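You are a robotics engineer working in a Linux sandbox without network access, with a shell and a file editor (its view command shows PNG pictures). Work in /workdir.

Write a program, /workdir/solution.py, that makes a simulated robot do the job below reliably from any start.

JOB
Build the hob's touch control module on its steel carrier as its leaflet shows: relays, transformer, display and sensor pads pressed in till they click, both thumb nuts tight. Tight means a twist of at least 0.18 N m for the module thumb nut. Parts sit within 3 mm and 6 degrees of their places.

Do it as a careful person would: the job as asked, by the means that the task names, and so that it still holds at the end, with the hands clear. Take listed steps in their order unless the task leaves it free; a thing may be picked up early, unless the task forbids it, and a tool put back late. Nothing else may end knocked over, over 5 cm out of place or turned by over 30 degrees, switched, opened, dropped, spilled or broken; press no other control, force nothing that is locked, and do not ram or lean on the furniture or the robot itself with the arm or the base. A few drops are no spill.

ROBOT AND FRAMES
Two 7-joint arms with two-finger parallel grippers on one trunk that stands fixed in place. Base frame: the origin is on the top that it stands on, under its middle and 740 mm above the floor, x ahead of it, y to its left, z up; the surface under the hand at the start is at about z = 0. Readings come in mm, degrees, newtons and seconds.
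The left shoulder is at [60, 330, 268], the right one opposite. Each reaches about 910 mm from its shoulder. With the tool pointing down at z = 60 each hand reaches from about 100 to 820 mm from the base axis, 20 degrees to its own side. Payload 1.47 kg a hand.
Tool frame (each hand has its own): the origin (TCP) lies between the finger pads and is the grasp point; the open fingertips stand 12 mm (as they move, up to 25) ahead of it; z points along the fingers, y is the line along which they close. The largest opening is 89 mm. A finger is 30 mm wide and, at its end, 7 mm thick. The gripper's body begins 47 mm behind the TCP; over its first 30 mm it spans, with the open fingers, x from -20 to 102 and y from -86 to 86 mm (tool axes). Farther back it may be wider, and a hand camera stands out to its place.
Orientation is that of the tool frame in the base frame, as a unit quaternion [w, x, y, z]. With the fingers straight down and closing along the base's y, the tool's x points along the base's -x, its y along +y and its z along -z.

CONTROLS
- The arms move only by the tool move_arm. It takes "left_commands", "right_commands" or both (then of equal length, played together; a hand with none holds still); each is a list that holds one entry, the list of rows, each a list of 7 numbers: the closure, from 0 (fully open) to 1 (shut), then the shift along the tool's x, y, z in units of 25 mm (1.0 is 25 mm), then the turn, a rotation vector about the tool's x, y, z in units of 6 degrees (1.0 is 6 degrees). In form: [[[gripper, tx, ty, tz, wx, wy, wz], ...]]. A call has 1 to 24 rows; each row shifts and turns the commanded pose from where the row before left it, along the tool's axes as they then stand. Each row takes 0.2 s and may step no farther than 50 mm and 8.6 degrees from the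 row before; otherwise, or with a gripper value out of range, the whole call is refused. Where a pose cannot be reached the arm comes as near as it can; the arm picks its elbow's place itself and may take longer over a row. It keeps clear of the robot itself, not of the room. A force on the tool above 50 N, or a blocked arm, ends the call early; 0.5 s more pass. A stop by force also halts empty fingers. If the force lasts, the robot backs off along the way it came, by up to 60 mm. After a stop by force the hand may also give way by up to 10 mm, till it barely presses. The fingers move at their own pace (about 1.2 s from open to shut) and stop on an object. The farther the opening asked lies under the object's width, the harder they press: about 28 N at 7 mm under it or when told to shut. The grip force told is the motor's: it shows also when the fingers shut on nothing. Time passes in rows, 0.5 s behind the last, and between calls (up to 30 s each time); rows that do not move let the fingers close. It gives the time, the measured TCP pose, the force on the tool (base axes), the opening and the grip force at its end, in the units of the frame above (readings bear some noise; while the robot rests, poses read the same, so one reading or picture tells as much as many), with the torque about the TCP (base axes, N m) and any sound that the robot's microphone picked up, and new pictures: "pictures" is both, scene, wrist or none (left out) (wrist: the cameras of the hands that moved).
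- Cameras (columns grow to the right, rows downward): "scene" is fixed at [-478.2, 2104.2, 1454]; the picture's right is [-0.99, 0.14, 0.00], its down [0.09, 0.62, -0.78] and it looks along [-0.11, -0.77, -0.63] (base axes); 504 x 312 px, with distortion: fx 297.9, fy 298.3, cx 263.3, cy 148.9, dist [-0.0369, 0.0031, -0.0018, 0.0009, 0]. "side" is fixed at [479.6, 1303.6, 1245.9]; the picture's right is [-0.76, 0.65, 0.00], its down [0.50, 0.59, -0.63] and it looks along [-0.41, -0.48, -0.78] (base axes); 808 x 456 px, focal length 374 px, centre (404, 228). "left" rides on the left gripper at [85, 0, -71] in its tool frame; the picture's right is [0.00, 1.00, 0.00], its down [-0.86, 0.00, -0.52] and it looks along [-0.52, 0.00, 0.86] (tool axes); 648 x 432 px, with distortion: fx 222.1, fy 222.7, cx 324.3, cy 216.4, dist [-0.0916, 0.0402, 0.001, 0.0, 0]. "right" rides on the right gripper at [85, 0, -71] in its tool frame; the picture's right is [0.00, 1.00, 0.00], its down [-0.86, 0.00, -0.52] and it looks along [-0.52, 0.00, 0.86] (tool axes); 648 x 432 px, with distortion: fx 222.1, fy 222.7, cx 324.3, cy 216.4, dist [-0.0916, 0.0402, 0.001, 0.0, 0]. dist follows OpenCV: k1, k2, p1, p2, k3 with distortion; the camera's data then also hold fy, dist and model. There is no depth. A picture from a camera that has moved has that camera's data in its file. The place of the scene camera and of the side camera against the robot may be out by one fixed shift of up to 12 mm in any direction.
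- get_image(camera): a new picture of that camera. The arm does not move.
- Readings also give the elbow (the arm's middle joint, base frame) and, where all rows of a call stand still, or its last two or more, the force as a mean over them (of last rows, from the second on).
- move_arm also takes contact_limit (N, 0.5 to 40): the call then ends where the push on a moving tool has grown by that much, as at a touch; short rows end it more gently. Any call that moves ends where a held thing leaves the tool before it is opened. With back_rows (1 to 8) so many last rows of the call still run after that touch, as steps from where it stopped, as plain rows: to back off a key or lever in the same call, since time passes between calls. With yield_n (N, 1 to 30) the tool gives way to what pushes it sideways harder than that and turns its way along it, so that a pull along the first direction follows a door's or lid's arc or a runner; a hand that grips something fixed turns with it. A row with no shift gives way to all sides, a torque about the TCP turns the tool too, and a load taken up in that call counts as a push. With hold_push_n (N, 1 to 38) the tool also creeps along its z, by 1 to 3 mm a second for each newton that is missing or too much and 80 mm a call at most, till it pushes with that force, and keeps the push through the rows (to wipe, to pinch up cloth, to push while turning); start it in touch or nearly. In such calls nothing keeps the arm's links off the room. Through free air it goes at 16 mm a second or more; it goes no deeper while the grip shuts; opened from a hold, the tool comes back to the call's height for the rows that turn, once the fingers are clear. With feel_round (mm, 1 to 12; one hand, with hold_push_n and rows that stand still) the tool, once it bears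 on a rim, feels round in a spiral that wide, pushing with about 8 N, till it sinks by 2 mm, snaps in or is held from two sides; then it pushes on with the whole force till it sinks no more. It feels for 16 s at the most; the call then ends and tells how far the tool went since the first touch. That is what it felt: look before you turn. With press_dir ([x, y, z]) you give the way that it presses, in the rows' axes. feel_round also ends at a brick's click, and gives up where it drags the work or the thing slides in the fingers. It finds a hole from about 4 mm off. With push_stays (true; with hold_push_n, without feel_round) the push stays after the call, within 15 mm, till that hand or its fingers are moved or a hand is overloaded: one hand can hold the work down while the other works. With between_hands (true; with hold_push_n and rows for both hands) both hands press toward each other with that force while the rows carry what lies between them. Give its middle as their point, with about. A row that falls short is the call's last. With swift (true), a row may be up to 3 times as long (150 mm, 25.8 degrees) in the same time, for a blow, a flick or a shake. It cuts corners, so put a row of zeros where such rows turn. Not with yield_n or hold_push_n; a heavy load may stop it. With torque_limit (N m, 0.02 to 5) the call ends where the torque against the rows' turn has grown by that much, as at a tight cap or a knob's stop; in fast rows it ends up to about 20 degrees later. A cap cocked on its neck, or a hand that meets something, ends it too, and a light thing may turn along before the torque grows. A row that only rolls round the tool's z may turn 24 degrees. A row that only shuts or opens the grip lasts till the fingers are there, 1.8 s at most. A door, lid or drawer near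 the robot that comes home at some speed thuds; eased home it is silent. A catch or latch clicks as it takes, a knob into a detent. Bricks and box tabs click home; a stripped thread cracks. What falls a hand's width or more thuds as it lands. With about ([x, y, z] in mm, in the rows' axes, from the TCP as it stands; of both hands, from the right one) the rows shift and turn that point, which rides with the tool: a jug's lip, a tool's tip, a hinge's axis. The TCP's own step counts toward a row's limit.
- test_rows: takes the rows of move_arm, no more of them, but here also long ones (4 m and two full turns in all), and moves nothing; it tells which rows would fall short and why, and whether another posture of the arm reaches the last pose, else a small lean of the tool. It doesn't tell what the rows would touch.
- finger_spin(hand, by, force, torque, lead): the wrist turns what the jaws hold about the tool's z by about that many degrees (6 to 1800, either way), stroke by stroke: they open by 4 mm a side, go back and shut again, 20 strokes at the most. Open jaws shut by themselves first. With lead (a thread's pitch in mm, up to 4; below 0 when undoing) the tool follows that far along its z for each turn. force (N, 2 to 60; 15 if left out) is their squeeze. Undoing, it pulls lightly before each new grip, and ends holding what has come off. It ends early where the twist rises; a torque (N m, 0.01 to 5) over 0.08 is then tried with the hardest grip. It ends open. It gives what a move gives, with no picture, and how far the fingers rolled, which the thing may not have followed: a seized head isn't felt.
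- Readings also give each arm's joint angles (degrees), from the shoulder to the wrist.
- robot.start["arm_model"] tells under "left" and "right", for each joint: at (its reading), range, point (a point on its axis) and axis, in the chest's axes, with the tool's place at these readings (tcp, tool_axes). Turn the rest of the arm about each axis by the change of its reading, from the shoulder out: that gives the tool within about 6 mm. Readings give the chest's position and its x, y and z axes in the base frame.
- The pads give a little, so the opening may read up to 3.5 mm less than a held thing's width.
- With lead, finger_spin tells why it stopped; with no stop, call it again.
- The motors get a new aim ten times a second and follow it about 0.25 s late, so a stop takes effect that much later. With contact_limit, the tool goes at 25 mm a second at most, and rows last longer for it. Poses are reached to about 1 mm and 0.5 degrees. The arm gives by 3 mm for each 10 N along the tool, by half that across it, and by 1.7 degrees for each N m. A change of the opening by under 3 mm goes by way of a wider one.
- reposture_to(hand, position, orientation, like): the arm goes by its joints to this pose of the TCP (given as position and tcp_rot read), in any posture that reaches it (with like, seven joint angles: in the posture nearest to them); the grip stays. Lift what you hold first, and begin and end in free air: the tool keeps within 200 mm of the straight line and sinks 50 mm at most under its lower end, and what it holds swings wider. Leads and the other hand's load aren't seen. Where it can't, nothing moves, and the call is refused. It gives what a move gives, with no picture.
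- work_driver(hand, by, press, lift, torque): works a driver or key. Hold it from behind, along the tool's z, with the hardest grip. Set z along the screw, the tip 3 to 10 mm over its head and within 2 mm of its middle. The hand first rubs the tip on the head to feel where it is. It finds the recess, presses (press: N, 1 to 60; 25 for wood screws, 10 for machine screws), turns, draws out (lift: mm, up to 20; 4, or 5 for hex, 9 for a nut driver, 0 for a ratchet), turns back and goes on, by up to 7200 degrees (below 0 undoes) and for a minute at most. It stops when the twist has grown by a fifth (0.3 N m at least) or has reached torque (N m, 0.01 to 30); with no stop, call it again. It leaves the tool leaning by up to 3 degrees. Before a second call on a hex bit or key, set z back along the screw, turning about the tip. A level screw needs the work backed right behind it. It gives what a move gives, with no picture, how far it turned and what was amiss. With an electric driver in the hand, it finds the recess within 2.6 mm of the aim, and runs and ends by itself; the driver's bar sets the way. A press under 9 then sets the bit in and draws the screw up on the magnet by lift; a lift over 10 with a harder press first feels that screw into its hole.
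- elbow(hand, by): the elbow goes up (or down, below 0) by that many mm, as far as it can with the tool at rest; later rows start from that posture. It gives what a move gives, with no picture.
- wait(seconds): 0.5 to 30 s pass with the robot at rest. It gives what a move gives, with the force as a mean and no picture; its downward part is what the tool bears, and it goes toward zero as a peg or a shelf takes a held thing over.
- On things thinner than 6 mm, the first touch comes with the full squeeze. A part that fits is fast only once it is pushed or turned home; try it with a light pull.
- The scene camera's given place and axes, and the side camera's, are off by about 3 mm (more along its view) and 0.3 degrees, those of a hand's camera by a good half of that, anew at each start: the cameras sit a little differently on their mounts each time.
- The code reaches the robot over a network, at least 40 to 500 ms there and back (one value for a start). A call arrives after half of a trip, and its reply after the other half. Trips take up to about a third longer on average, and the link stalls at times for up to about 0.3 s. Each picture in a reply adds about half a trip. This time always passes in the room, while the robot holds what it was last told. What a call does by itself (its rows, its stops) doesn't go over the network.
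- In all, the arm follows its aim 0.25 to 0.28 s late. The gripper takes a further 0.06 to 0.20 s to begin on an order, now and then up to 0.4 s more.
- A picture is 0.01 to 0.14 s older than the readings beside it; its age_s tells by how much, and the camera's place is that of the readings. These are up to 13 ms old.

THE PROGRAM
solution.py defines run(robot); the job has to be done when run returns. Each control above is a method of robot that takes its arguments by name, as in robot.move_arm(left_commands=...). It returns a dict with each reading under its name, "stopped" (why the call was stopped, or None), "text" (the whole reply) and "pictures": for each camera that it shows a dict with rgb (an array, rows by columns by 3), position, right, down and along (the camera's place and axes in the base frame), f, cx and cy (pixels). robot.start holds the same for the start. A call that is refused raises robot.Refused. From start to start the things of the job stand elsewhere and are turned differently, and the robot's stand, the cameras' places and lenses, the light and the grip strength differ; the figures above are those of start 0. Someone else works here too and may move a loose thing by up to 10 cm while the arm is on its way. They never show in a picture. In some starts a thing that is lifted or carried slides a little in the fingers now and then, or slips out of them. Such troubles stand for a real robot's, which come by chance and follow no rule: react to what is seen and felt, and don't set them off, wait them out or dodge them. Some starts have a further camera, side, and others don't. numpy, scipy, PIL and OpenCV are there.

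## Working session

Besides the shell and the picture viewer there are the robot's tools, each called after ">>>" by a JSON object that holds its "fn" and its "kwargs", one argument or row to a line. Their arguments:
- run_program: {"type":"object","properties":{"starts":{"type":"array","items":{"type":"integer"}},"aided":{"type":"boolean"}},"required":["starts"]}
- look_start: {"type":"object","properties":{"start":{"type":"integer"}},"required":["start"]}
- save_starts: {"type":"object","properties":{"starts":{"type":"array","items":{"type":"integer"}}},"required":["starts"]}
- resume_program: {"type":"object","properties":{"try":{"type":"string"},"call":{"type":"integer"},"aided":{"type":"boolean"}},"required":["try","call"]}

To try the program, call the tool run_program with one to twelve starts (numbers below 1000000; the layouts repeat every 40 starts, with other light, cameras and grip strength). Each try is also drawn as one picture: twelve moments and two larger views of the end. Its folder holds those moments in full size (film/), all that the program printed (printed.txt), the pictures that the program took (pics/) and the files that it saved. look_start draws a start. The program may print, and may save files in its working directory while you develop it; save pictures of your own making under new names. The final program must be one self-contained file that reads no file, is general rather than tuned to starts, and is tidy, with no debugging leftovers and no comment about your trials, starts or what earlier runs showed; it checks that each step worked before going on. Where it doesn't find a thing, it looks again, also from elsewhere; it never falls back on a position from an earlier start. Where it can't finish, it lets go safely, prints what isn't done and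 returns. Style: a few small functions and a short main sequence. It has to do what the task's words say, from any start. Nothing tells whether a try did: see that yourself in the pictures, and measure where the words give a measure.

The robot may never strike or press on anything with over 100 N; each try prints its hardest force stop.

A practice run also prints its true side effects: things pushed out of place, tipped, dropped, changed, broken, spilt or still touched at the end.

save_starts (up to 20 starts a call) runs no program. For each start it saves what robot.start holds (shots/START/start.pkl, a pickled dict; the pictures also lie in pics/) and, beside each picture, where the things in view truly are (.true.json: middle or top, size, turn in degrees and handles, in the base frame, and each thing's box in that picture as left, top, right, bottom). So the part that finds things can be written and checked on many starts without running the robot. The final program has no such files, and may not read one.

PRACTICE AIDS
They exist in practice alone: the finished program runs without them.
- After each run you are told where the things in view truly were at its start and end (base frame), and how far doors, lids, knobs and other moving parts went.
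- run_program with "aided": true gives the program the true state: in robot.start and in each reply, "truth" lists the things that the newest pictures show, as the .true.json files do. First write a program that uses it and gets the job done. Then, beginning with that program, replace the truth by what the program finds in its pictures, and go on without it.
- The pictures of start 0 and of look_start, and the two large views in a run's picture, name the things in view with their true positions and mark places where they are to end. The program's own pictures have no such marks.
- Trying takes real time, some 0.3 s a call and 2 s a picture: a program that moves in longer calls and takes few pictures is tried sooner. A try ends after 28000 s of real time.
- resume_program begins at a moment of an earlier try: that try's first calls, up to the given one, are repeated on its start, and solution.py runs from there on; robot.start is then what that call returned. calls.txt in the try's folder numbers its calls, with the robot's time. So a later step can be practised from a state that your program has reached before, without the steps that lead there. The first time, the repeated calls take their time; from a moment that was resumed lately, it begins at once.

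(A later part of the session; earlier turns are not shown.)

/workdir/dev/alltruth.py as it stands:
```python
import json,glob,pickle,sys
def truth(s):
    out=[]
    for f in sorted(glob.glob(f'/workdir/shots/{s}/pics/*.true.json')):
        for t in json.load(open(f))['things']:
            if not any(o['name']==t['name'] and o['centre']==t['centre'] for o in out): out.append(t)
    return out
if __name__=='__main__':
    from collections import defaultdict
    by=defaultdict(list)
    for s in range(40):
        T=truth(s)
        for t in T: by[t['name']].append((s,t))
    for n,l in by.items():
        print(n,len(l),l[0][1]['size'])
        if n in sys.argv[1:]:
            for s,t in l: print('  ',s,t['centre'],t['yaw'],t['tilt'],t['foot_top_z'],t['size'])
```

```bash
cd /workdir; cat src/g_cell.py src/h_grip.py
```

```text
# ---------------------------------------------------------------- looking around

def viewpoint(point, yaw, lean, height, slant):
    """The tool's pose at that height from which the camera sees the point at that angle from the vertical."""
    turn = pointing_down(yaw, lean)
    eye = turn @ CAMERA[:3, 3]
    back = (height + eye[2] - point[2]) * np.tan(np.radians(slant))
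    return pose((*(point - spin((0, 0, yaw)) @ (back, 0, 0) - eye)[:2], height), turn)


def angle_between(a, b):
    return np.degrees(np.arccos(np.clip(a @ b / norm(a) / norm(b), -1, 1)))


class Cell:
    """The robot and what it knows of its table."""

    def __init__(self, robot):
        self.robot, self.reply = robot, robot.start
        self.arms = [Arm(self, name) for name in ("left", "right")]
        self.room = measure_room([arm.view() for arm in self.arms])
        self.fixtures = [Thing(OVERHANG, pose()), Thing(FOOT, pose()), *(Thing(COLUMN, pose(arm.chain.base)) for arm in self.arms)]
        self.origin, self.fitted, self.plates, self.parts = pose(), [(CARRIER, pose())], {}, []
        self.leans = cycle((20, 30, 12))

    @property
    def module(self):
        return [Thing(kind, self.origin @ seat) for kind, seat in self.fitted]

    @property
    def deck(self):
        """The kind and the seat of the module's uppermost plate."""
        return [(kind, seat) for kind, seat in self.fitted if kind in (CARRIER, *BOARDS)][-1]

    @property
    def furniture(self):
        """The big things that loose parts are not expected on."""
        return [*self.fixtures, *self.module, *(plate for plate in self.plates.values() if plate.kind is not MAT)]

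    def relief(self, margin, without=None):
        things = *self.fixtures, *self.module, *self.plates.values(), *self.parts
        return Relief([thing for thing in things if thing is not without and thing.kind is not OVERHANG], margin)

    def neighbours(self, part):
        return [other for other in self.parts if other is not part and norm(other.middle - part.middle) < 80]

    def forget(self, thing):
        self.parts = [part for part in self.parts if part is not thing]
        self.plates.pop(thing.kind, None)

    def align(self, views, held=(), **options):
        """Corrects the module's place from its uppermost plate. Tells whether that was where it was expected."""
        kind, seat = self.deck
        upper = [thing for thing in self.module if thing.pose[2, 3] > seat[2, 3] + 1]
        frame, share = fit(views, self.origin @ seat, kind.outlines, (3, 3, 0, 0, 0, 1.5), WIDE_SEARCH,
                           blockers=[*upper, *held, *self.plates.values()], **options)
        if share > .35:
            self.origin = frame @ inv(seat)
        return share > .35

    def viewpoints(self, point, yaws, styles, arms=None):
        """Feasible ways to look at a point, as (cost, arm, tool). A style is lean, height and slant."""
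        relief, hand, options = self.relief(14), hand_points(WIDEST, 15), []
        for (rank, style), yaw in product(enumerate(styles), yaws):
            tool = viewpoint(point, yaw, *style)
            rise = max(0, 20 - relief.clearance(apply(tool, hand)))
            tool = viewpoint(point, yaw, style[0], style[1] + rise, style[2])
            eye = apply(tool, CAMERA[:3, 3])
            if (rise < 70 and self.room.clearance(apply(tool, hand)).min() > 15
                    and all(hidden(eye, thing.pose, thing.solids[-1:], drum(30, 0, point), 0).mean() < .3 for thing in self.fixtures)):
                options += [(arm.cost(tool) + rank + rise / 40, arm, tool) for arm in arms or self.arms]
        return [option for option in options if option[0] < np.inf]

    def look_from(self, options, count, views=(), point=None):
        """Adds views from the cheapest of the options; with a point, from all round it."""
        def drawback(option):
            cost, arm, tool = option
            way = None if point is None else (apply(tool, CAMERA[:3, 3]) - point)[:2]
            crowding = 0 if point is None else sum(
                max(angle - 130, 115 - angle) / 22 for angle in (angle_between(way, (view.eye - point)[:2]) for view in views))
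            return cost + crowding + 1.5 * arm.parked

        views, options, count = list(views), list(options), count + len(views)
        while options and len(views) < count:
            _, arm, tool = options.pop(np.argmin([drawback(option) for option in options]))
            if arm.gap < WIDEST - 5:
                arm.jaws(WIDEST)
            if arm.travel(above(tool, WIDEST), tool):
                if arm.move(tool):
                    views.append(arm.look())
                arm.lift()
        return views

    def look_round(self, point, styles=((-10, 140, 35), (10, 160, 20)), arms=None, views=()):
        return self.look_from(self.viewpoints(point, ALL_ROUND, styles, arms), 3, views, point)

    def overlook(self):
        """Views of the whole table from above, each time from elsewhere."""
        views, style = [], (next(self.leans), 215, 10)
        for row, y in enumerate(np.linspace(430, self.room.wall + 170, int((260 - self.room.wall) / 220) + 2)):
            for x in (self.room.front - 140, 160 if abs(y) < 190 else 230)[::(-1) ** row]:
                options = self.viewpoints(np.array((x, y, 0)), range(0, 360, 45), [style], [self.arms[int(y < -20)]])
                views = self.look_from(options, 1, views)
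        return views

    def survey(self):
        """Finds everything on the table."""
        low, high, (deck, seat) = (-50, self.room.wall), (self.room.front, 700), self.deck
        views = self.overlook()

        def plate(kind, *levels):
            for level in levels:
                if found := find_plate(views, kind, level, low, high):
                    return found
            raise Trouble(f"the {kind.name} is not to be seen")

        self.origin = plate(deck, seat[2, 3]).pose @ inv(seat)
        for arm in self.arms[::-1]:
            if not arm.mount.any() and not self.align(self.look_round(self.module[0].middle, arms=[arm]), calibrate=True):
                arm.mount[:] = 0
                raise Trouble("the carrier is not where it was seen")
        self.plates |= {board: plate(board, RACK_TOP, 0, 50) for board in BOARDS if board not in dict(self.fitted)}
        if mat := find_plate(views, MAT, 0, low, high):
            self.plates[MAT] = mat
        if RACK not in self.plates:
            first, second = (self.plates[board].pose for board in BOARDS)
            self.plates[RACK] = Thing(RACK, flat(*(first + second)[:2, 3] / 2, 0, yaw_of(first)))
        self.parts = [guesses[0][1] for guesses in find_parts(views, self.room, low, (high[0], 480), self.furniture, .75)]

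    def examine(self, point):
        """Looks closely at what is there and at its neighbours. Gives the part nearest to the point, if any."""
        point, views = np.r_[point[:2], 12], []
        for _ in range(2):
            views = self.look_round(point, [(-10, 62, 35), (0, 110, 20), (-20, 80, 55), (-10, 150, 42)], views=views)
            if not views:
                return None
            found = find_parts(views, self.room, point - 70, point + 70, self.furniture, .8)
            found.sort(key=lambda guesses: norm(guesses[0][1].middle - point))
            near = [guesses[0][1] for guesses in found if norm(guesses[0][1].middle - point) < 55]
            self.parts = near + [part for part in self.parts if norm(part.middle - point) > 45
                                 and all(norm(part.middle - other.middle) > 15 for other in near)]
            if not near or norm(near[0].middle - point) > 25 or not near[0].kind.widths:
                return None
            self.parts[0], share, lead = sharpen(views, found[0], near[1:])
            if share > .55 and lead > .08:
                break
        self.parts[0] = self.which_way_up(self.parts[0], views)
        return self.parts[0]

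    def which_way_up(self, part, views):
        """The twin of the part that bears its mark. Takes further views of faces that may hold it."""
        twins = [part.turned(twin) for twin in part.kind.twins]
        for twin in twins * bool(part.kind.mark):
            face = twin.pose[:3, :3] @ twin.kind.mark[0]
            if max(marked(views, other) or 0 for other in twins) < 1 and abs(face[2]) < .6 and all(
                    facing(twin, view.eye) < .7 for view in views):
                yaws = np.degrees(np.arctan2(-face[1], -face[0])) + np.array([0, -20, 20])
                views += self.look_from(self.viewpoints(twin.middle, yaws, [(-20, 55, 55), (-10, 62, 42)]), 1)
        return max(twins, key=lambda twin: belief(views, twin) + .08 * twin.pose[2, 2])

    def find_part(self, kind):
        """A loose part of that kind, seen from close by. Where none was made out, it looks at other things too."""
        for doubt in (0, 0, 1, 2):
            places = [(int(part.kind is not kind) + int(part.kind.colour not in (kind.colour, is_not_blue)),
                       tilt_of(part.pose) % 180 > 5, part.middle) for part in self.parts]
            for unlikeness, _, place in sorted(places, key=lambda place: place[:2]):
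                part = self.examine(place) if unlikeness <= doubt else None
                if part and part.kind is kind:
                    return part
                if not part and not unlikeness and not doubt:
                    break
            self.survey()
        raise Lost(f"no {kind.name} is to be found")

    def find_board(self, kind):
        """A board, seen from close by. One that has been dropped need not lie level."""
        board = self.plates[kind]
        views = self.look_round(board.middle)
        fits = [fit(views, board.pose, kind.outlines, (3, 3, 0, 0, 0, 1.5), WIDE_SEARCH)]
        if views and fits[0][1] < .6:
            planes = np.vstack([tangents(view, opened(view.where(kind.colour), 3), view.clear, board.middle, 170) for view in views])
            fits += [fit(views, guess.turned(twin).pose, kind.outlines, 3, WIDE_SEARCH)
                     for _, guess, _ in between_planes(kind, planes) if tilt_of(guess.pose) < 60 for twin in kind.twins]
        board.pose, share = max(fits, key=lambda result: result[1])
        if share < .35:
            raise Trouble(f"the {kind.name} is not where it was seen")
        return board
# ---------------------------------------------------------------- taking things up and standing them upright

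OPENING, HOVER, UPRIGHT = 11, 34, 4


def grip_pose(kind, yaw, lean, offset, depth):
    """The tool's pose in a part's frame. The middle of its waist lies that far aside and that deep between the fingers."""
    return pose((0, 0, np.mean(kind.waist)), pointing_down(yaw, lean)) @ pose((-offset, 0, depth - fingertip(kind.widths[yaw])))


class Clearance:
    """Tells how well the open hand fits among the things on the table."""

    def __init__(self, cell, without):
        self.room, self.tight, self.wide = cell.room, cell.relief(2, without), cell.relief(7, without)

    def cost(self, tool, width):
        if self.tight.clearance(apply(tool, hand_points(width + OPENING, 15))) < 0:
            return np.inf
        hand = apply(tool, hand_points(width + OPENING, 4))
        way = np.vstack([apply(backed(tool, rise), hand_points(width + OPENING, 15)) for rise in (0, 30, 60, 90)])
        if self.tight.clearance(hand) < .5 or self.room.clearance(way).min() < 8:
            return np.inf
        return 2.0 * (self.wide.clearance(hand) < 0)


def seat_poses(cell, kind, seat, grip, width):
    """The tool's poses that bring a part held so to its seat, each with a cost."""
    clearance = Clearance(cell, None)
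    tools = [(cell.origin @ seat @ flat(0, 0, 0, turn) @ grip, 3 * (kind is RELAY and turn > 0)) for turn in kind.turns]
    return [(cost, tool) for tool, dislike in tools if (cost := clearance.cost(tool, width) + dislike) < np.inf]


def take_for_seat(cell, part, seat, hold):
    """Takes a part so that it can be fitted. Gives the arm, or None if there is no such grip."""
    kind, clearance, options, seating = part.kind, Clearance(cell, part), [], {}
    for (yaw, width), arm in product(kind.widths.items(), cell.arms):
        grip, key = grip_pose(kind, yaw, 0, *hold), (arm, yaw if kind.turns is not ALL_ROUND else 0)
        cost = clearance.cost(part.pose @ grip, width) + 2 * (width != kind.widths[0])
        if cost < np.inf and key not in seating:
            seating[key] = min((extra + arm.cost(raised(tool, 60), tool)
                                for extra, tool in seat_poses(cell, kind, seat, grip, width)), default=np.inf)
        if cost + seating.get(key, 0) < np.inf:
            cost += seating[key] + arm.cost(backed(part.pose @ grip, 80), part.pose @ grip) + arm.parked + 3 * arm.setbacks
            options.append((cost, arm, grip, width))
    for cost, arm, grip, width in sorted(options, key=lambda option: option[0])[:6]:
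        if cost < np.inf and take(cell, arm, part, grip, width):
            return arm
    return None


def take(cell, arm, part, grip, width):
    """Picks a part up, after a last look at it. Tells whether the arm could get there."""
    arm.jaws(width + OPENING)
    if not arm.approach(part.pose @ grip):
        return False
    if not arm.move(backed(part.pose @ grip, HOVER), 25, contact_limit=10):
        raise Trouble(f"something stands in the way to the {part.kind.name}")
    yaw_slack = 0 if part.kind.turns is ALL_ROUND and tilt_of(part.pose) < UPRIGHT else 3
    part.pose, share = fit([arm.look()], part.pose, part.kind.outlines, (2, 2, 0, 0, 0, yaw_slack), blockers=cell.neighbours(part))
    if share < .35:
        raise Trouble(f"the {part.kind.name} is no longer where it was")
    tool = part.pose @ grip
    arm.settle(backed(tool, HOVER))
    if not arm.move(tool @ inv(backed(tool, HOVER)) @ arm.aim, 5, contact_limit=5) and arm.pose[2, 3] > tool[2, 3] + 2:
        raise Trouble(f"the fingers met something at the {part.kind.name}")
    arm.jaws(0)
    if not width - 5 < arm.gap < width + 3:
        raise Trouble(f"the {part.kind.name} was missed")
    view, place = arm.look(), inv(arm.pose) @ part.pose
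    place = pose((0, -apply(place, part.kind.middle)[1], 0)) @ place
    place = fit([view], view.tool @ place, part.kind.outlines, (1.5, 1.5, 0, 0, 0, yaw_slack), blockers=cell.neighbours(part))[0]
    arm.held, arm.source = Thing(part.kind, inv(view.tool) @ place), arm.pose
    cell.forget(part)
    if not (arm.move(backed(arm.aim, HOVER), 12) and arm.lift()):
        raise Trouble(f"the {part.kind.name} did not come up")
    return True


def let_go(arm):
    """Opens the hand, draws it up, and gives what it held."""
    thing = Thing(arm.held.kind, arm.pose @ arm.held.pose)
    arm.jaws(arm.gap + OPENING)
    arm.held = None
    arm.move(backed(arm.aim, HOVER), 15)
    arm.lift()
    return thing


def set_down(cell, arm, tool):
    """Lays down what the hand holds, from above that pose."""
    if not arm.move(raised(tool, 12), 25, contact_limit=8):
        raise Trouble(f"there is no room for the {arm.held.kind.name}")
    arm.lower(15, 2)
    thing = let_go(arm)
    if thing.kind in BOARDS:
        cell.plates[thing.kind] = thing
    else:
        cell.parts.append(thing)
    return thing


def handlings(part):
    """Ways to grip a part and to lay it down nearer to upright: (cost, grip, width, the tool's pose at the origin)."""
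    kind = part.kind
    waist = np.outer(np.linspace(*kind.waist, 21), UP)
    for twin, (yaw, width) in product(kind.twins[:1] if kind.mark else kind.twins, kind.widths.items()):
        frame = part.turned(twin).pose
        ahead, aside, up = spin((0, 0, -yaw)) @ frame[2, :3]
        for lean, offset, depth in product((0, -6, -12, -20, 10, 25, 45, 60), (0, -5, 5, -10, 10), (6, 4, 2.5, 0)):
            relative = (np.degrees(np.arctan2(ahead, up)) + lean + 90) % 360 - 90
            grip = grip_pose(kind, yaw, relative, offset, depth)
            across, _, along = apply(inv(grip), waist).T
            held = ((np.abs(across) < 14) & (along < fingertip(width) - 1.9)).mean() * np.ptp(kind.waist)
            for most, goal in product((60, 68, 76), (-90, 0, 90, 180, 270)):
                release = np.clip(relative - goal, -20, most)
                rest = abs(relative - goal - release)
                if abs(aside) < .5 and held > 1.5 and rest < (14 if kind is SPACER else 24) and (most == 60 or release > most - 8):
                    tool = pose(turn=pointing_down(0, release))
                    corners = apply(tool @ inv(grip), kind.corners)
                    drop = max(0, corners[:, 2].min() - apply(tool, hand_points(width + OPENING, 100))[:, 2].min())
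                    if drop < 3:
                        cost = (rest / 6 + 9 - 9 * np.cos(np.radians(goal)) + abs(lean) / 25 + 15 / held + 4 / (depth + 1) + abs(offset) / 8
                                + abs(aside) * 5 + drop)
                        yield cost, inv(part.pose) @ frame @ grip, width, pose(
                            (*-corners.mean(0)[:2], drop - corners[:, 2].min())) @ tool


def free_places(cell, arm, tool, width, without):
    """The tool's pose, taken to level places on the table with room all round; the handiest first."""
    relief, options = cell.relief(9, without), []
    spots = chart((170, cell.room.wall + 130), (cell.room.front - 70, 260), 0, 20).reshape(-1, 3)
    around = relief.under(spots[:, None] + np.vstack([drum(size, 0) for size in (0, 25, 50, 70)]))
    spots[:, 2] = around[:, 0]
    good = (np.ptp(around, axis=1) == 0) & (around[:, 0] <= MAT_TOP)
    good &= np.min([norm(spots - each.chain.base, axis=1) for each in cell.arms], 0) > 205
    hand = apply(tool, hand_points(width + OPENING, 8))
    for spot, yaw in np.random.default_rng(0).permutation(np.array([*product(np.flatnonzero(good), ALL_ROUND)]).reshape(-1, 2)):
        frame = flat(*spots[spot], yaw)
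        points = apply(frame, hand)
        if relief.clearance(points) > -.5 and cell.room.clearance(points).min() > 20:
            options.append((arm.cost(backed(frame @ tool, 95), frame @ tool), frame @ tool))
            if len(options) > 150 or sum(cost < np.inf for cost, _ in options) > 11:
                break
    return [tool for cost, tool in sorted(options, key=lambda option: option[0]) if cost < np.inf]


def reachable_handlings(cell, part):
    """The handlings for which there is room and reach, two at most for each way of holding the hand."""
    clearance, tried = Clearance(cell, part), Counter()
    for cost, grip, width, release in sorted(handlings(part), key=lambda handling: handling[0]):
        tool = part.pose @ grip
        way = tuple(np.round(tool[:3, :3].ravel(), 2))
        if tried[way] < 2 and (extra := clearance.cost(tool, width)) < np.inf:
            tried[way] += 1
            for arm in cell.arms:
                if (reach := arm.cost(backed(tool, 90), tool)) < np.inf:
                    yield cost + extra + reach / 2, arm, grip, width, release


def stand_in_the_open(cell, part):
    """Moves a part to a free place and turns it upright, or at least nearer to it. Gives the part; None if it cannot."""
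    options = reachable_handlings(cell, part)
    for _ in range(4):
        for _, arm, grip, width, release in sorted(islice(options, 8), key=lambda option: option[0])[:5]:
            places = free_places(cell, arm, release, width, part)
            if places and take(cell, arm, part, grip, width):
                for tool in places:
                    if arm.approach(tool):
                        return set_down(cell, arm, tool)
                raise Trouble(f"no free place for the {part.kind.name} is in reach")
    return None
```

```bash
cd /workdir; cat src/i_build.py; cat dev/hooks.py dev/build.py
```

```text
# ---------------------------------------------------------------- building the module

STEPS = [(POWER_BOARD, 0, 24), *((RELAY, x, 27) for x in RELAY_PLACES), (TRANSFORMER, 60, 27),
         *((SPACER, x, 27) for x in STUDS), (TOUCH_BOARD, 0, 57), *((NUT, x, 60) for x in STUDS),
         (DISPLAY, 18, 61), *((PAD, x, 60) for x in PAD_PLACES)]
TWIST = .25


def fetch(cell, kind, seat):
    """Gets a part of that kind into a hand, upright. Gives the arm."""
    part = cell.find_board(kind) if kind in BOARDS else cell.find_part(kind)
    for _ in range(6):
        for hold in kind.holds:
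            if (kind in BOARDS or tilt_of(part.pose) < UPRIGHT) and (arm := take_for_seat(cell, part, seat, hold)):
                return arm
        moved = kind not in BOARDS and stand_in_the_open(cell, part)
        if not moved:
            raise Trouble(f"there is no way to grip the {kind.name}")
        part = cell.examine(moved.middle)
        if not part or part.kind is not kind:
            raise Trouble(f"the {kind.name} did not stay where it was laid")
    raise Trouble(f"the {kind.name} will not stand upright")


def check_hold(arm, view):
    """Follows the part where it has slid along the fingers, and makes sure that it is still held."""
    kind, slack = arm.held.kind, (2, 0, 2, 0, 2, 0) if arm.held.kind in BOARDS else (0, 0, 3, 0, 0, 0)
    fits = [fit([view], raised(view.tool @ arm.held.pose, -slide), kind.outlines, slack, axes=view.tool[:3, :3])
            for slide in (0, 3, 6)]
    frame, share = max(fits, key=lambda result: result[1])
    arm.held.pose = inv(view.tool) @ frame
    if share < .3 or arm.gap < 5:
        raise Trouble(f"the {kind.name} is no longer held as it was")


def line_up(cell, arm, seat):
    """Brings the held part to just above whatever takes it in. Gives the tool's pose at the seat and the height of that rim."""
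    kind = arm.held.kind
    options = [(cost + arm.cost(raised(tool, 60), tool), tool)
               for cost, tool in seat_poses(cell, kind, seat, inv(arm.held.pose), round(arm.gap))]
    tool = next((tool for cost, tool in sorted(options, key=lambda option: option[0]) if arm.approach(tool)), None)
    if tool is None:
        raise Trouble(f"the seat of the {kind.name} is out of reach")
    rim = -Relief(cell.module, 2).clearance(apply(cell.origin @ seat, skin(kind.corners * (1, 1, 0), 3)))
    seat, views = inv(cell.origin) @ tool @ arm.held.pose, []
    for height in (rim + 30, rim + 7):
        if not arm.move(raised(tool, height), 25, contact_limit=8):
            raise Trouble(f"something stands in the way of the {kind.name}")
        views.append(arm.look())
        check_hold(arm, views[-1])
        if kind not in BOARDS and not cell.align(views, [Thing(kind, view.tool @ arm.held.pose) for view in views]):
            raise Trouble("the module is not where it was")
        tool = cell.origin @ seat @ inv(arm.held.pose)
    arm.settle(raised(tool, rim + 4))
    return tool, rim


def push_home(arm, tool, rim):
    """Lowers the part into its seat, feels for the way in where it sticks, and presses it till it clicks or bears."""
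    def short():
        return arm.pose[2, 3] - tool[2, 3]

    kind, arm.clicked = arm.held.kind, False
    arm.lower(short() + 2, 3)
    if short() > rim - 1.5 and kind is not PAD and not arm.clicked:
        arm.press(10 if kind in CLICKING else 6, feel_round=4)
    if kind in CLICKING:
        for force in (6, 9, 12, 16, 22):
            if not arm.clicked and (short() < 2 or force < 12):
                arm.press(force)
        return arm.clicked
    for limit in (5, 8, 12):
        if short() > (7.5 if kind is NUT else .5) and short() < rim - 1.5:
            arm.lower(short() + 2, limit)
    return short() < (9 if kind is NUT else 2)


def tighten(cell, arm, tool):
    """Spins the nut down till it is tight. Tells whether it is, and on the board."""
    for _ in range(8):
        cell.reply = cell.robot.finger_spin(hand=arm.name, by=1800, force=15, torque=TWIST, lead=1)
        arm.aim, arm.grip = arm.pose, 1 - arm.gap / WIDEST
        if cell.reply["stopped"]:
            return "torque asked for" in cell.reply["stopped"] and arm.pose[2, 3] < tool[2, 3] + 2.5
    return False


def install(cell, kind, seat):
    if kind in BOARDS and not cell.align(cell.look_round(cell.module[0].middle)):
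        raise Trouble("the module is not where it was")
    arm = fetch(cell, kind, seat)
    arm.setbacks += 1
    tool, rim = line_up(cell, arm, seat)
    if not push_home(arm, tool, rim):
        raise Trouble(f"the {kind.name} did not go in")
    if kind is NUT and not tighten(cell, arm, tool):
        raise Lost("a thumb nut does not run down tight")
    let_go(arm)
    cell.fitted.append((kind, seat))
    arm.setbacks = arm.other.setbacks = 0


def clear_hands(cell):
    """Lays what a hand still holds back where it was taken, and raises the hands."""
    for arm in cell.arms:
        if arm.held and arm.gap < 5:
            arm.held = None
        if not arm.held and not arm.parked:
            arm.jaws(arm.gap + 4)
        arm.lift()
        if arm.held and arm.approach(arm.source):
            set_down(cell, arm, arm.source)


def install_with_care(cell, kind, seat):
    for attempt in range(6):
        try:
            clear_hands(cell)
            if attempt or RACK not in cell.plates:
                cell.survey()
            return install(cell, kind, seat)
        except (Trouble, cell.robot.Refused) as trouble:
            print(f"Trying again: {trouble}.")
    raise Lost(f"the {kind.name} could not be fitted")


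def run(robot):
    cell = Cell(robot)
    try:
        for kind, x, z in STEPS:
            install_with_care(cell, kind, flat(x, 0, z))
    except Lost as reason:
        print(f"Giving up: {reason}. Not fitted:", ", ".join(kind.name for kind, _, _ in STEPS[len(cell.fitted) - 1:]))
    with suppress(Trouble, robot.Refused):
        clear_hands(cell)
        for arm in cell.arms:
            arm.park()
# ================= DEV HOOKS (not part of the final program)
import pickle, time, os, traceback, json, functools
np.set_printoptions(precision=1, suppress=True, linewidth=200)
_log = open('log.txt', 'w', buffering=1); _S = dict(n=0, t=0, truth={}, cell=None, depth=0, views=[], t0=time.time())
def LOG(*a): print(f"{_S['n']:4d} {_S['t']:6.1f}", ' ' * _S['depth'], *a, file=_log)
def desc(T): return np.r_[T[:3, 3], tilt_of(T), yaw_of(T)].round(1)
def _near(kind, p):
    T = [t for t in _S['truth'].get('things', []) if kind is None or kind.name.split()[-1] in t['name']]
    if not T: return 'no truth'
    t = min(T, key=lambda t: norm(np.subtract(t['centre'], p)))
    return f"TRUE {t['name']} {t['centre']} tilt {t['tilt']} yaw {t['yaw']} off {norm(np.subtract(t['centre'], p)[:2]):.1f}"
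def _fmt(x):
    if isinstance(x, Thing): return f"{x.kind.name} {x.middle.round(1)} tilt {tilt_of(x.pose):.0f} yaw {yaw_of(x.pose):.1f} | {_near(None if x.kind.name == 'something' else x.kind, x.middle)}"
    if isinstance(x, Kind): return x.name
    if isinstance(x, Arm): return x.name
    if isinstance(x, (Cell, View)): return ''
    if isinstance(x, np.ndarray): return str(desc(x) if x.shape == (4, 4) else x.round(1))
    if isinstance(x, (tuple, list)): return '(' + ', '.join(_fmt(y) for y in x[:4]) + ')' if x and not isinstance(x[0], View) else f'{len(x)} views'
    return f'{x:.2f}' if isinstance(x, float) else str(x)
class _Proxy:
    def __init__(s, r): s.r = r; s.start = r.start; s.Refused = r.Refused
    def __getattr__(s, name):
        def call(**k):
            try: r = getattr(s.r, name)(**k)
            except s.r.Refused as e:
                a = next((a for a in _S['cell'].arms if a.name == k.get('hand')), None)
                LOG('refused', name, str(e)[:60], *((a.name, 'from', a.joints.round(), 'to', np.round(k['like']), np.round(k['position']), np.ravel(a.clearance(np.array([k['like']]), a.other.joints)).round()) if 'like' in k else ())); raise
            if _S['t'] > _CFG.get('tmax', 4200): raise SystemExit('dev time cap')
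            _S['n'] += 1; _S['t'] = r.get('t', _S['t'])
            if r.get('pictures') and 'truth' in r: _S['truth']['things'] = r['truth']
            h = k.get('hand') or ('left' if 'left_commands' in k else 'right')
            if name == 'test_rows':
                if 'every row is in reach' not in r['text']: LOG('test_rows', r['text'][:200])
                return r
            extra = [l[:130] for l in r['text'].split('\n') if not l.startswith(('t:', 'left_', 'right_', 'chest', 'left joints', 'right joints', 'head'))]
            opts = {a: b for a, b in k.items() if a in ('contact_limit', 'hold_push_n', 'feel_round', 'by', 'yield_n')}
            if extra or 'hold_push_n' in k: LOG('.', name, h, opts, r[h + '_position'], 'F', r[h + '_wrist_force'], 'T', r[h + '_torque'], 'gap', r[h + '_finger_gap'], extra)
            return r
        return call
def _wrap(owner, name, enter=False, show=True):
    f = getattr(owner, name) if owner else globals()[name]
    @functools.wraps(f)
    def g(*a, **k):
        if enter: LOG('>', name, *map(_fmt, a))
        _S['depth'] += 1; c0 = time.process_time()
        try: r = f(*a, **k)
        except (Trouble, Lost) as e: _S['depth'] -= 1; LOG('!', name, e); raise
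        _S['depth'] -= 1
        if show: LOG('<', name, _fmt(r), f'cpu {time.process_time() - c0:.1f}')
        return r
    setattr(owner, name, g) if owner else globals().__setitem__(name, g)
for _n in ('install', 'take', 'set_down', 'stand_in_the_open', 'push_home', 'tighten'): _wrap(None, _n, True)
for _n in ('sharpen', 'line_up', 'take_for_seat', 'find_plate'): _wrap(None, _n)
for _n in ('examine',): _wrap(Cell, _n, True)
_wrap(Cell, 'find_board')
_fit = fit
def fit(views, frame, solids, *a, **k):
    r = _fit(views, frame, solids, *a, **k); who = traceback.extract_stack(limit=2)[0].name
    _S['shares'] = _S.get('shares', [])[-5:] + [round(float(r[1]), 2)]
    if who not in ('sharpen', 'find_plate', '<listcomp>', 'check_hold'):
        LOG('fit', who, 'views', [v.id for v in views], desc(r[0]), 'moved', (r[0] - frame)[:3, 3].round(2).tolist(), f'{yaw_of(r[0] @ inv(frame)):.1f} share {r[1]:.2f}')
    return r
_check_hold = check_hold
def check_hold(arm, view):
    LOG('held', _fmt(Thing(arm.held.kind, view.tool @ arm.held.pose)), 'gap', arm.gap); p = arm.held.pose
    try: _check_hold(arm, view)
    finally: LOG('slid', (arm.held.pose - p)[:3, 3].round(1), 'shares', _S['shares'][-3:])
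_let_go = let_go
def let_go(arm):
    r = _let_go(arm); arm.look(); LOG('let_go', _fmt(r)); return r
_view = Arm.view
def _v(self):
    v = _view(self); v.id = _S['n']; _S['cell'] = self.cell
    pickle.dump(dict(id=v.id, hand=self.name, tool=v.tool, gap=v.gap, mount=self.mount.copy(), matrix=v.matrix, distortion=v.distortion, truth=self.cell.reply.get('truth'),
                     held=self.held and (self.held.kind.name, self.held.pose), origin=getattr(self.cell, 'origin', None), fitted=len(getattr(self.cell, 'fitted', ()))), _vf); _vf.flush()
    return v
_vf = open('views.pk', 'wb'); Arm.view = _v
_survey = Cell.survey
def _sv(self):
    LOG('> survey'); _S['depth'] += 1
    try: _survey(self)
    finally: _S['depth'] -= 1
    LOG('< survey', self.room, desc(self.origin), [a.mount.round(2).tolist() for a in self.arms], [(p.kind.name, *p.middle.round().astype(int).tolist()) for p in self.parts])
Cell.survey = _sv
_way = Cell.which_way_up
def _w(self, part, views):
    r = _way(self, part, views); LOG('marks', [None if (m := marked(views, part.turned(t))) is None else round(float(m), 2) for t in part.kind.twins], 'views', [v.id for v in views]); return r
Cell.which_way_up = _w
KINDS = {k.name: k for k in list(globals().values()) if isinstance(k, Kind)}
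_care = install_with_care
def install_with_care(cell, kind, seat):
    _care(cell, kind, seat); step = len(cell.fitted) - 1
    LOG('=== DONE', step, kind.name, f"real {time.time() - _S['t0']:.0f} cpu {time.process_time():.0f}")
    pickle.dump(dict(n=_S['n'], room=(cell.room.wall, cell.room.front), origin=cell.origin, fitted=[(k.name, s) for k, s in cell.fitted], start=_S['start'],
                     plates=[(p.kind.name, p.pose) for p in cell.plates.values()], parts=[(p.kind.name, p.pose) for p in cell.parts if p.kind.name in KINDS],
                     arms=[(a.mount, a.offsets, a.grip) for a in cell.arms]), open(f'state{step}.pk', 'wb'))
    if step == _CFG.get('stop'): raise Lost('dev stop')
_CFG = json.load(open('/workdir/dev/cfg.json')); _run = run; _init = Cell.__init__
def _resume(self, robot):
    d = pickle.load(open(_CFG['state'], 'rb')); robot.start.update(d['start']); _S['n'] = d['n']
    self.robot, self.reply = robot, robot.start; self.arms = [Arm(self, n) for n in ('left', 'right')]; self.room = Room(*d['room'])
    self.fixtures = [Thing(OVERHANG, pose()), Thing(FOOT, pose()), *(Thing(COLUMN, pose(arm.chain.base)) for arm in self.arms)]; self.leans = cycle((20, 30, 12)); _S['cell'] = self
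    self.origin, self.fitted = d['origin'], [(KINDS[k], s) for k, s in d['fitted']]
    self.plates = {KINDS[k]: Thing(KINDS[k], p) for k, p in d['plates']}; self.parts = [Thing(KINDS[k], p) for k, p in d['parts']]
    for a, (m, o, g) in zip(self.arms, d['arms']): a.mount[:] = m; a.offsets = o; a.grip = g
    global install_with_care
    todo, skip = install_with_care, [len(self.fitted) - 1]
    def install_with_care(*a):
        skip[0] -= 1
        if skip[0] < 0: todo(*a)
def run(robot):
    robot = _Proxy(robot)
    if _CFG.get('state'): Cell.__init__ = _resume; _S['start'] = pickle.load(open(_CFG['state'], 'rb'))['start']
    else: _S['start'] = {k: robot.start[k] for k in ('arm_model', 'chest position')}
    try: _run(robot)
    except Exception: traceback.print_exc(file=_log); raise
    finally: LOG('END', f"real {time.time() - _S['t0']:.0f} cpu {time.process_time():.0f}")
"""python dev/build.py [dev]: writes solution.py from src (with dev: plus logging hooks)"""
import glob,sys
src='\n\n\n'.join(open(f).read().strip('\n') for f in sorted(glob.glob('/workdir/src/[a-z]_*.py')))+'\n'
if 'dev' in sys.argv: src+='\n\n'+open('/workdir/dev/hooks.py').read()
open('/workdir/solution.py','w').write(src); print(len(src.split('\n')),'lines')
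```

```bash
cd /workdir; cp -r src backup/src_ctx5; ls runs | tail -30; cat dev/cfg.json
```

```text
024_start0
025_start0
026_start0
027_start0
028_start23
028_start28
028_start36
029_start1
030_start0
030_start13
030_start18
030_start2
030_start27
030_start28
030_start36
030_start8
031_start0
031_start18
032_start0
032_start16
032_start18
032_start2
032_start27
032_start28
032_start3
032_start30
032_start35
032_start36
032_start38
032_start4
{}
```

```bash
cd /workdir; grep -n "finger_spin" runs/032_start4/log.txt | cut -c1-420; grep -n "finger_spin" runs/032_start0/log.txt | cut -c1-420; cat dev/plan.py
```

```text
316: 697 1237.5    . finger_spin left {'by': 1800} [180.5, -61.4, 96.4] F [0.4, -0.2, -0.6] T [-0.03, 0.0, 0.0] gap 37.3 ['fingers rolled: 910.0', 'strokes: 6']
317: 698 1299.0    . finger_spin left {'by': 1800} [180.1, -61.3, 93.4] F [-0.1, 0.2, -0.4] T [0.0, 0.0, -0.02] gap 37.3 ['fingers rolled: 910.0', 'strokes: 6']
318: 699 1343.5    . finger_spin left {'by': 1800} [180.2, -61.6, 91.8] F [1.0, -0.6, -0.5] T [0.02, -0.02, -0.01] gap 37.3 ['fingers rolled: 364.0', 'strokes: 5', 'stopped: the twist at the wrist rose to the torque asked for']
344: 742 1450.2    . finger_spin left {'by': 1800} [179.0, -269.4, 96.8] F [0.3, -0.5, 0.3] T [0.01, 0.0, 0.02] gap 25.2 ['fingers rolled: 153.0', 'strokes: 5', 'stopped: the arm has no room for the strokes']
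281: 653 1180.6    . finger_spin right {'by': 1800} [466.4, 77.7, 93.2] F [0.2, 0.4, -0.1] T [0.0, 0.01, -0.01] gap 39.5 ['fingers rolled: 1180.0', 'strokes: 7']
282: 654 1242.0    . finger_spin right {'by': 1800} [465.7, 77.3, 91.3] F [0.6, -0.1, 0.6] T [0.01, -0.01, 0.0] gap 39.5 ['fingers rolled: 900.0', 'strokes: 6']
283: 655 1266.9    . finger_spin right {'by': 1800} [465.9, 77.3, 90.9] F [0.3, 0.2, 0.0] T [0.0, 0.01, 0.01] gap 38.4 ['fingers rolled: 124.0', 'strokes: 3', 'stopped: the twist at the wrist rose to the torque asked for']
325: 727 1457.0    . finger_spin right {'by': 1800} [264.7, 132.2, 94.0] F [-0.3, -0.3, 0.1] T [-0.01, -0.01, 0.01] gap 38.9 ['fingers rolled: 950.0', 'strokes: 6']
326: 728 1517.8    . finger_spin right {'by': 1800} [265.1, 133.1, 91.0] F [0.4, -0.1, -0.2] T [0.01, -0.01, 0.04] gap 39.5 ['fingers rolled: 890.0', 'strokes: 6']
327: 729 1562.3    . finger_spin right {'by': 1800} [265.1, 133.2, 89.7] F [-0.4, -0.5, 0.1] T [-0.02, 0.0, 0.02] gap 39.4 ['fingers rolled: 364.0', 'strokes: 5', 'stopped: the twist at the wrist rose to the torque asked for']
"""offline check of the planners on the true layouts"""
import sys; sys.path.insert(0,'/workdir/dev')
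from x import *
from alltruth import truth
class R:
    Refused=Exception
def kind_of(t):
    return next((k for k in (RELAY,TRANSFORMER,SPACER,NUT,DISPLAY,PAD,CARRIER,POWER_BOARD,TOUCH_BOARD,MAT) if k.name in t['name']),None)
def make(s):
    r=R(); r.start=pickle.load(open(f'/workdir/shots/{s}/start.pkl','rb')); c=Cell(r)
    for t in truth(s):
        k=kind_of(t)
        if k is None: continue
        x,y,z=t['centre']
        if k is CARRIER: c.origin=flat(x,y,0,t['yaw'])
        elif k in BOARDS: c.plates[k]=Thing(k,flat(x,y,24,t['yaw']))
        elif k is MAT: c.plates[k]=Thing(k,flat(x,y,0,t['yaw']))
        else:
            turn=spin((0,0,t['yaw']))@spin((0,t['tilt'],0) if k is not DISPLAY else (t['tilt'],0,0)); low=((k.corners-k.middle)@turn.T)[:,2].min()
            lvl=9 if t['foot_top_z'][0]>5 else 0
            c.parts.append(Thing(k,pose((x,y,lvl-low),turn)@pose(-k.middle)))
    return c
got=[]
def take(cell,arm,part,grip,width): got.append((arm,grip,width)); arm.held=Thing(part.kind,inv(grip)); return True
def set_down(cell,arm,tool):
    th=Thing(arm.held.kind,tool@arm.held.pose); got.append(tool); arm.held=None; return th
import x; x.take=take; x.set_down=set_down; Arm.approach=lambda s,t:True
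for s in map(int,sys.argv[1:]):
    c=make(s); seats={k:[] for k,_,_ in STEPS}
    for i,(k,xx,z) in enumerate(STEPS):
        t0=time.time()
        P=[c.plates[k]] if k in c.plates else sorted([p for p in c.parts if p.kind is k],key=lambda p:tilt_of(p.pose))
        if P:
            p=P[0]; got.clear(); a=tilt_of(p.pose)<4 and take_for_seat(c,p,flat(xx,0,z),k.holds[0])
            if not a:
                m=k not in BOARDS and stand_in_the_open(c,p)
                if m:
                    arm,g,w=got[0]; T=p.pose@g; held=apply(inv(g),(0,0,np.mean(k.waist)))
                    print(s,k.name,p.middle.round(),'tilt',round(tilt_of(p.pose)),arm.name,'lean',round(180-tilt_of(T)),'off/depth',held[0].round(),(fingertip(w)-held[2]).round(1),'-> lean',round(180-tilt_of(got[1])),m.middle.round(),'tilt',round(tilt_of(m.pose)),f'{time.time()-t0:.1f}s')
                else: print(s,k.name,p.middle.round(),round(tilt_of(p.pose)),'seat',(c.origin@flat(xx,0,z))[:2,3].round(),'NO WAY',f'{time.time()-t0:.1f}s')
            for arm in c.arms: arm.held=None
            c.forget(p)
        c.fitted.append((k,flat(xx,0,z)))
```

```bash
cd /workdir; sed -n 325,350p runs/032_start4/log.txt | cut -c1-260; sed -n 738,746p runs/032_start4/calls.txt | cut -c1-250
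cat > solution.py <<'EOF'
import numpy as np
def run(robot):
    r=robot.start
    print(r['left_joint angles'], r['left_position'], r['left_tcp_rot'], r['left_finger_gap'], r['right_joint angles'])
    for g in (1.0, 0.55):
      for a in (-270,-180,-120,-90,-60,-45,-30,-15,15,30,45,60,90,120,180,270):
        n=int(abs(a)/15)
        t=robot.test_rows(left_commands=[[[g,0,0,0,0,0,a/n/6]]*n])['text']
        print(g,a,t[:230].replace('\n',' | '))
EOF
```

```text
 716 1372.8    < sharpen (thumb nut [ 353.7 -194.7    6.9] tilt 0 yaw -135.0 | TRUE module thumb nut [354.0, -195.0, 7.0] tilt 0 yaw -100.0 off 0.5, 0.76, 0.52) cpu 0.8
 716 1372.8    marks [None] views [707, 711, 715]
 716 1372.8   < examine thumb nut [ 353.7 -194.7    6.9] tilt 0 yaw -135.0 | TRUE module thumb nut [354.0, -195.0, 7.0] tilt 0 yaw -100.0 off 0.5 cpu 4.9
 716 1372.8    > take  left thumb nut [ 353.7 -194.7    6.9] tilt 0 yaw -135.0 | TRUE module thumb nut [354.0, -195.0, 7.0] tilt 0 yaw -100.0 off 0.5 [  0.   -0.   30.6 180.  -30. ] 26
 721 1386.7     fit take views [721] [ 353.8 -194.6   -0.1    0.  -135. ] moved [0.12, 0.1, 0.0] -0.0 share 0.84
 728 1395.2     fit take views [728] [ 353.7 -194.6   -0.1    0.1 -134.8] moved [-0.13, 0.03, 0.0] 0.0 share 0.84
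 730 1398.1    < take True cpu 0.2
 730 1398.1   < take_for_seat left cpu 1.3
 734 1406.1    held thumb nut [ 179.5 -268.9  111. ] tilt 0 yaw 89.4 | TRUE module thumb nut [179.0, -269.0, 111.0] tilt 0 yaw 127.0 off 0.5 gap 23.9
 734 1406.1    slid [-0.   0.   0.1] shares [0.82, 0.83, 0.23]
 734 1406.1    fit align views [734] [ 181.1 -164.4   57.     0.   -90.5] moved [0.59, 0.53, 0.0] -0.1 share 0.84
 736 1408.9    held thumb nut [ 180.8 -266.9   88.7] tilt 0 yaw 89.5 | TRUE module thumb nut [181.0, -267.0, 89.0] tilt 0 yaw 127.0 off 0.3 gap 23.9
 736 1408.9    slid [ 0. -0.  0.] shares [0.82, 0.82, 0.34]
 736 1408.9    fit align views [734, 736] [ 181.  -164.4   57.     0.   -90.5] moved [-0.02, -0.07, 0.0] 0.0 share 0.84
 740 1413.3   < line_up ([ 180.3 -268.1   90.4  179.8   59.5], 14.00) cpu 0.9
 740 1413.3   > push_home left [ 180.3 -268.1   90.4  179.8   59.5] 14.00
 741 1414.9    . move_arm left {'contact_limit': 3} [179.6, -268.7, 95.9] F [-0.5, 0.4, 0.4] T [0.01, -0.04, -0.02] gap 23.9 ["stopped in row 5 (left hand): the force on the tool changed by as much as was asked; the commanded pose now lies on the row's line"]
 741 1414.9   < push_home True cpu 0.0
 741 1414.9   > tighten  left [ 180.3 -268.1   90.4  179.8   59.5]
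 742 1450.2    . finger_spin left {'by': 1800} [179.0, -269.4, 96.8] F [0.3, -0.5, 0.3] T [0.01, 0.0, 0.02] gap 25.2 ['fingers rolled: 153.0', 'strokes: 5', 'stopped: the arm has no room for the strokes']
 742 1450.2   < tighten False cpu 0.0
 742 1450.2  ! install a thumb nut does not run down tight
 746 1455.5  > set_down  left [ 353.4 -194.7   30.2  179.8 -165.1]
 752 1466.2   let_go thumb nut [ 353.6 -194.3    3.1] tilt 0 yaw -134.7 | TRUE module thumb nut [179.0, -269.0, 72.0] tilt 0 yaw -31.0 off 189.9
 752 1466.2  < set_down thumb nut [ 353.6 -194.3    3.1] tilt 0 yaw -134.7 | TRUE module thumb nut [179.0, -269.0, 72.0] tilt 0 yaw -31.0 off 189.9 cpu 0.0
 758 1478.3  END real 2425 cpu 145
738 1411.2 s move_arm
739 1412.2 s move_arm
740 1413.3 s move_arm
741 1414.9 s move_arm
742 1450.2 s finger_spin
743 1452.0 s move_arm
744 1453.7 s reposture_to
745 1455.5 s reposture_to
746 1455.6 s test_rows
```

>>> {"fn": "resume_program", "kwargs": {
  "try": "032_start4",
  "call": 741,
  "aided": true
}}

```text
start 4: the program ran to its end; ended at 1256 s after 32 calls; force stops 0; side effects: tm nut is still touched; picture: runs/033_start4/film.png
truly, at the start (base frame, mm): module carrier middle [179.0, -165.0, 37.0], turned -90.0 degrees; brown power board middle [206.0, 171.0, 28.0], turned -104.0 degrees; green touch board middle [312.0, 145.0, 29.0], turned -104.0 degrees; white spacer middle [292.0, -234.0, 15.0], turned -147.0 degrees; white spacer middle [11.0, -415.0, 15.0], turned -111.0 degrees; blue relay middle [297.0, -555.0, 19.0], turned 140.0 degrees; blue relay middle [40.0, -534.0, 10.0], turned -73.0 degrees; blue relay middle [99.0, -532.0, 8.0], turned -175.0 degrees; blue relay middle [146.0, -476.0, 19.0], turned -78.0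 degrees; small transformer middle [351.0, -294.0, 12.0], turned -178.0 degrees; digit display middle [311.0, -634.0, 7.0], turned 116.0 degrees; sensor pad middle [41.0, -629.0, 8.0], turned -49.0 degrees; sensor pad middle [377.0, -242.0, 8.0], turned 56.0 degrees; sensor pad middle [100.0, -657.0, 8.0], turned 80.0 degrees; module thumb nut middle [354.0, -195.0, 7.0], turned -100.0 degrees; leaflet middle [525.0, -140.0, 133.0], turned -90.0 degrees
truly, at the end (base frame, mm): module carrier middle [179.0, -165.0, 37.0], turned -90.0 degrees; brown power board middle [179.0, -165.0, 28.0], turned -90.0 degrees; green touch board middle [180.0, -166.0, 62.0], turned -90.0 degrees; white spacer middle [179.0, -270.0, 42.0], turned 81.0 degrees; small transformer middle [179.0, -225.0, 39.0], turned -90.0 degrees; digit display middle [311.0, -634.0, 7.0], turned 116.0 degrees; sensor pad middle [377.0, -242.0, 8.0], turned 56.0 degrees; module thumb nut middle [179.0, -269.0, 73.0], turned 127.0 degrees; module thumb nut middle [265.0, -48.0, 7.0], turned 102.0 degrees; kit board with a blue mat middle [234.0, -460.0, 11.0], turned -90.0 degrees; leaflet middle [525.0, -140.0, 133.0], turned -90.0 degrees; ribbed kit board middle [264.0, 157.0, 12.0], turned -104.0 degrees; leaflet middle [525.0, -567.0, 133.0], turned -90.0 degrees
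d would fall short: row 5, 6 (row 5: the arm would meet the robot's body; short by 0.0 mm and 11.0 degrees; another posture of the arm reaches the last pose)
1.0 -60 every row is in reach
1.0 -45 every row is in reach
1.0 -30 every row is in reach
1.0 -15 every row is in reach
1.0 15 every row is in reach
1.0 30 every row is in reach
1.0 45 every row is in reach
1.0 60 every row is in reach
1.0 90 every row is in reach
1.0 120 every row is in reach
1.0 180 left hand would fall short: row 12 (row 12: the arm would meet the robot's body; short by 0.0 mm and 8.0 degrees; no clear posture reaches the last pose from here; it does with the tool turned by [-13.0, 8.0, 0.0] degrees about th
1.0 270 left hand would fall short: row 12, 13, 14, 15, 16, 17, 18 (row 12: the arm would meet the robot's body; short by 0.0 mm and 8.0 degrees; another posture of the arm reaches the last pose)
0.55 -270 left hand would fall short: row 5, 6, 7, 8, 9, 10, 11, 12, 13, 14, 15, 16 (row 5: the arm would meet the robot's body; short by 0.0 mm and 11.0 degrees; another posture of the arm reaches the last pose)
0.55 -180 left hand would fall short: row 5, 6, 7, 8, 9, 10, 11, 12 (row 5: the arm would meet the robot's body; short by 0.0 mm and 11.0 degrees; no clear posture reaches the last pose from here; it does with the tool turned by [-13.0, 8.0
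0.55 -120 left hand would fall short: row 5, 6, 7, 8 (row 5: the arm would meet the robot's body; short by 0.0 mm and 11.0 degrees; no clear posture reaches the last pose from here; it does with the tool turned by [-15.0, 0.0, 0.0] degrees 
0.55 -90 left hand would fall short: row 5, 6 (row 5: the arm would meet the robot's body; short by 0.0 mm and 11.0 degrees; another posture of the arm reaches the last pose)
0.55 -60 every row is in reach
0.55 -45 every row is in reach
0.55 -30 every row is in reach
0.55 -15 every row is in reach
0.55 15 every row is in reach
0.55 30 every row is in reach
0.55 45 every row is in reach
0.55 60 every row is in reach
0.55 90 every row is in reach
0.55 120 every row is in reach
0.55 180 left hand would fall short: row 12 (row 12: the arm would meet the robot's body; short by 0.0 mm and 8.0 degrees; no clear posture reaches the last pose from here; it does with the tool turned by [-13.0, 8.0, 0.0] degrees about th
0.55 270 left hand would fall short: row 12, 13, 14, 15, 16, 17, 18 (row 12: the arm would meet the robot's body; short by 0.0 mm and 8.0 degrees; another posture of the arm reaches the last pose)
```

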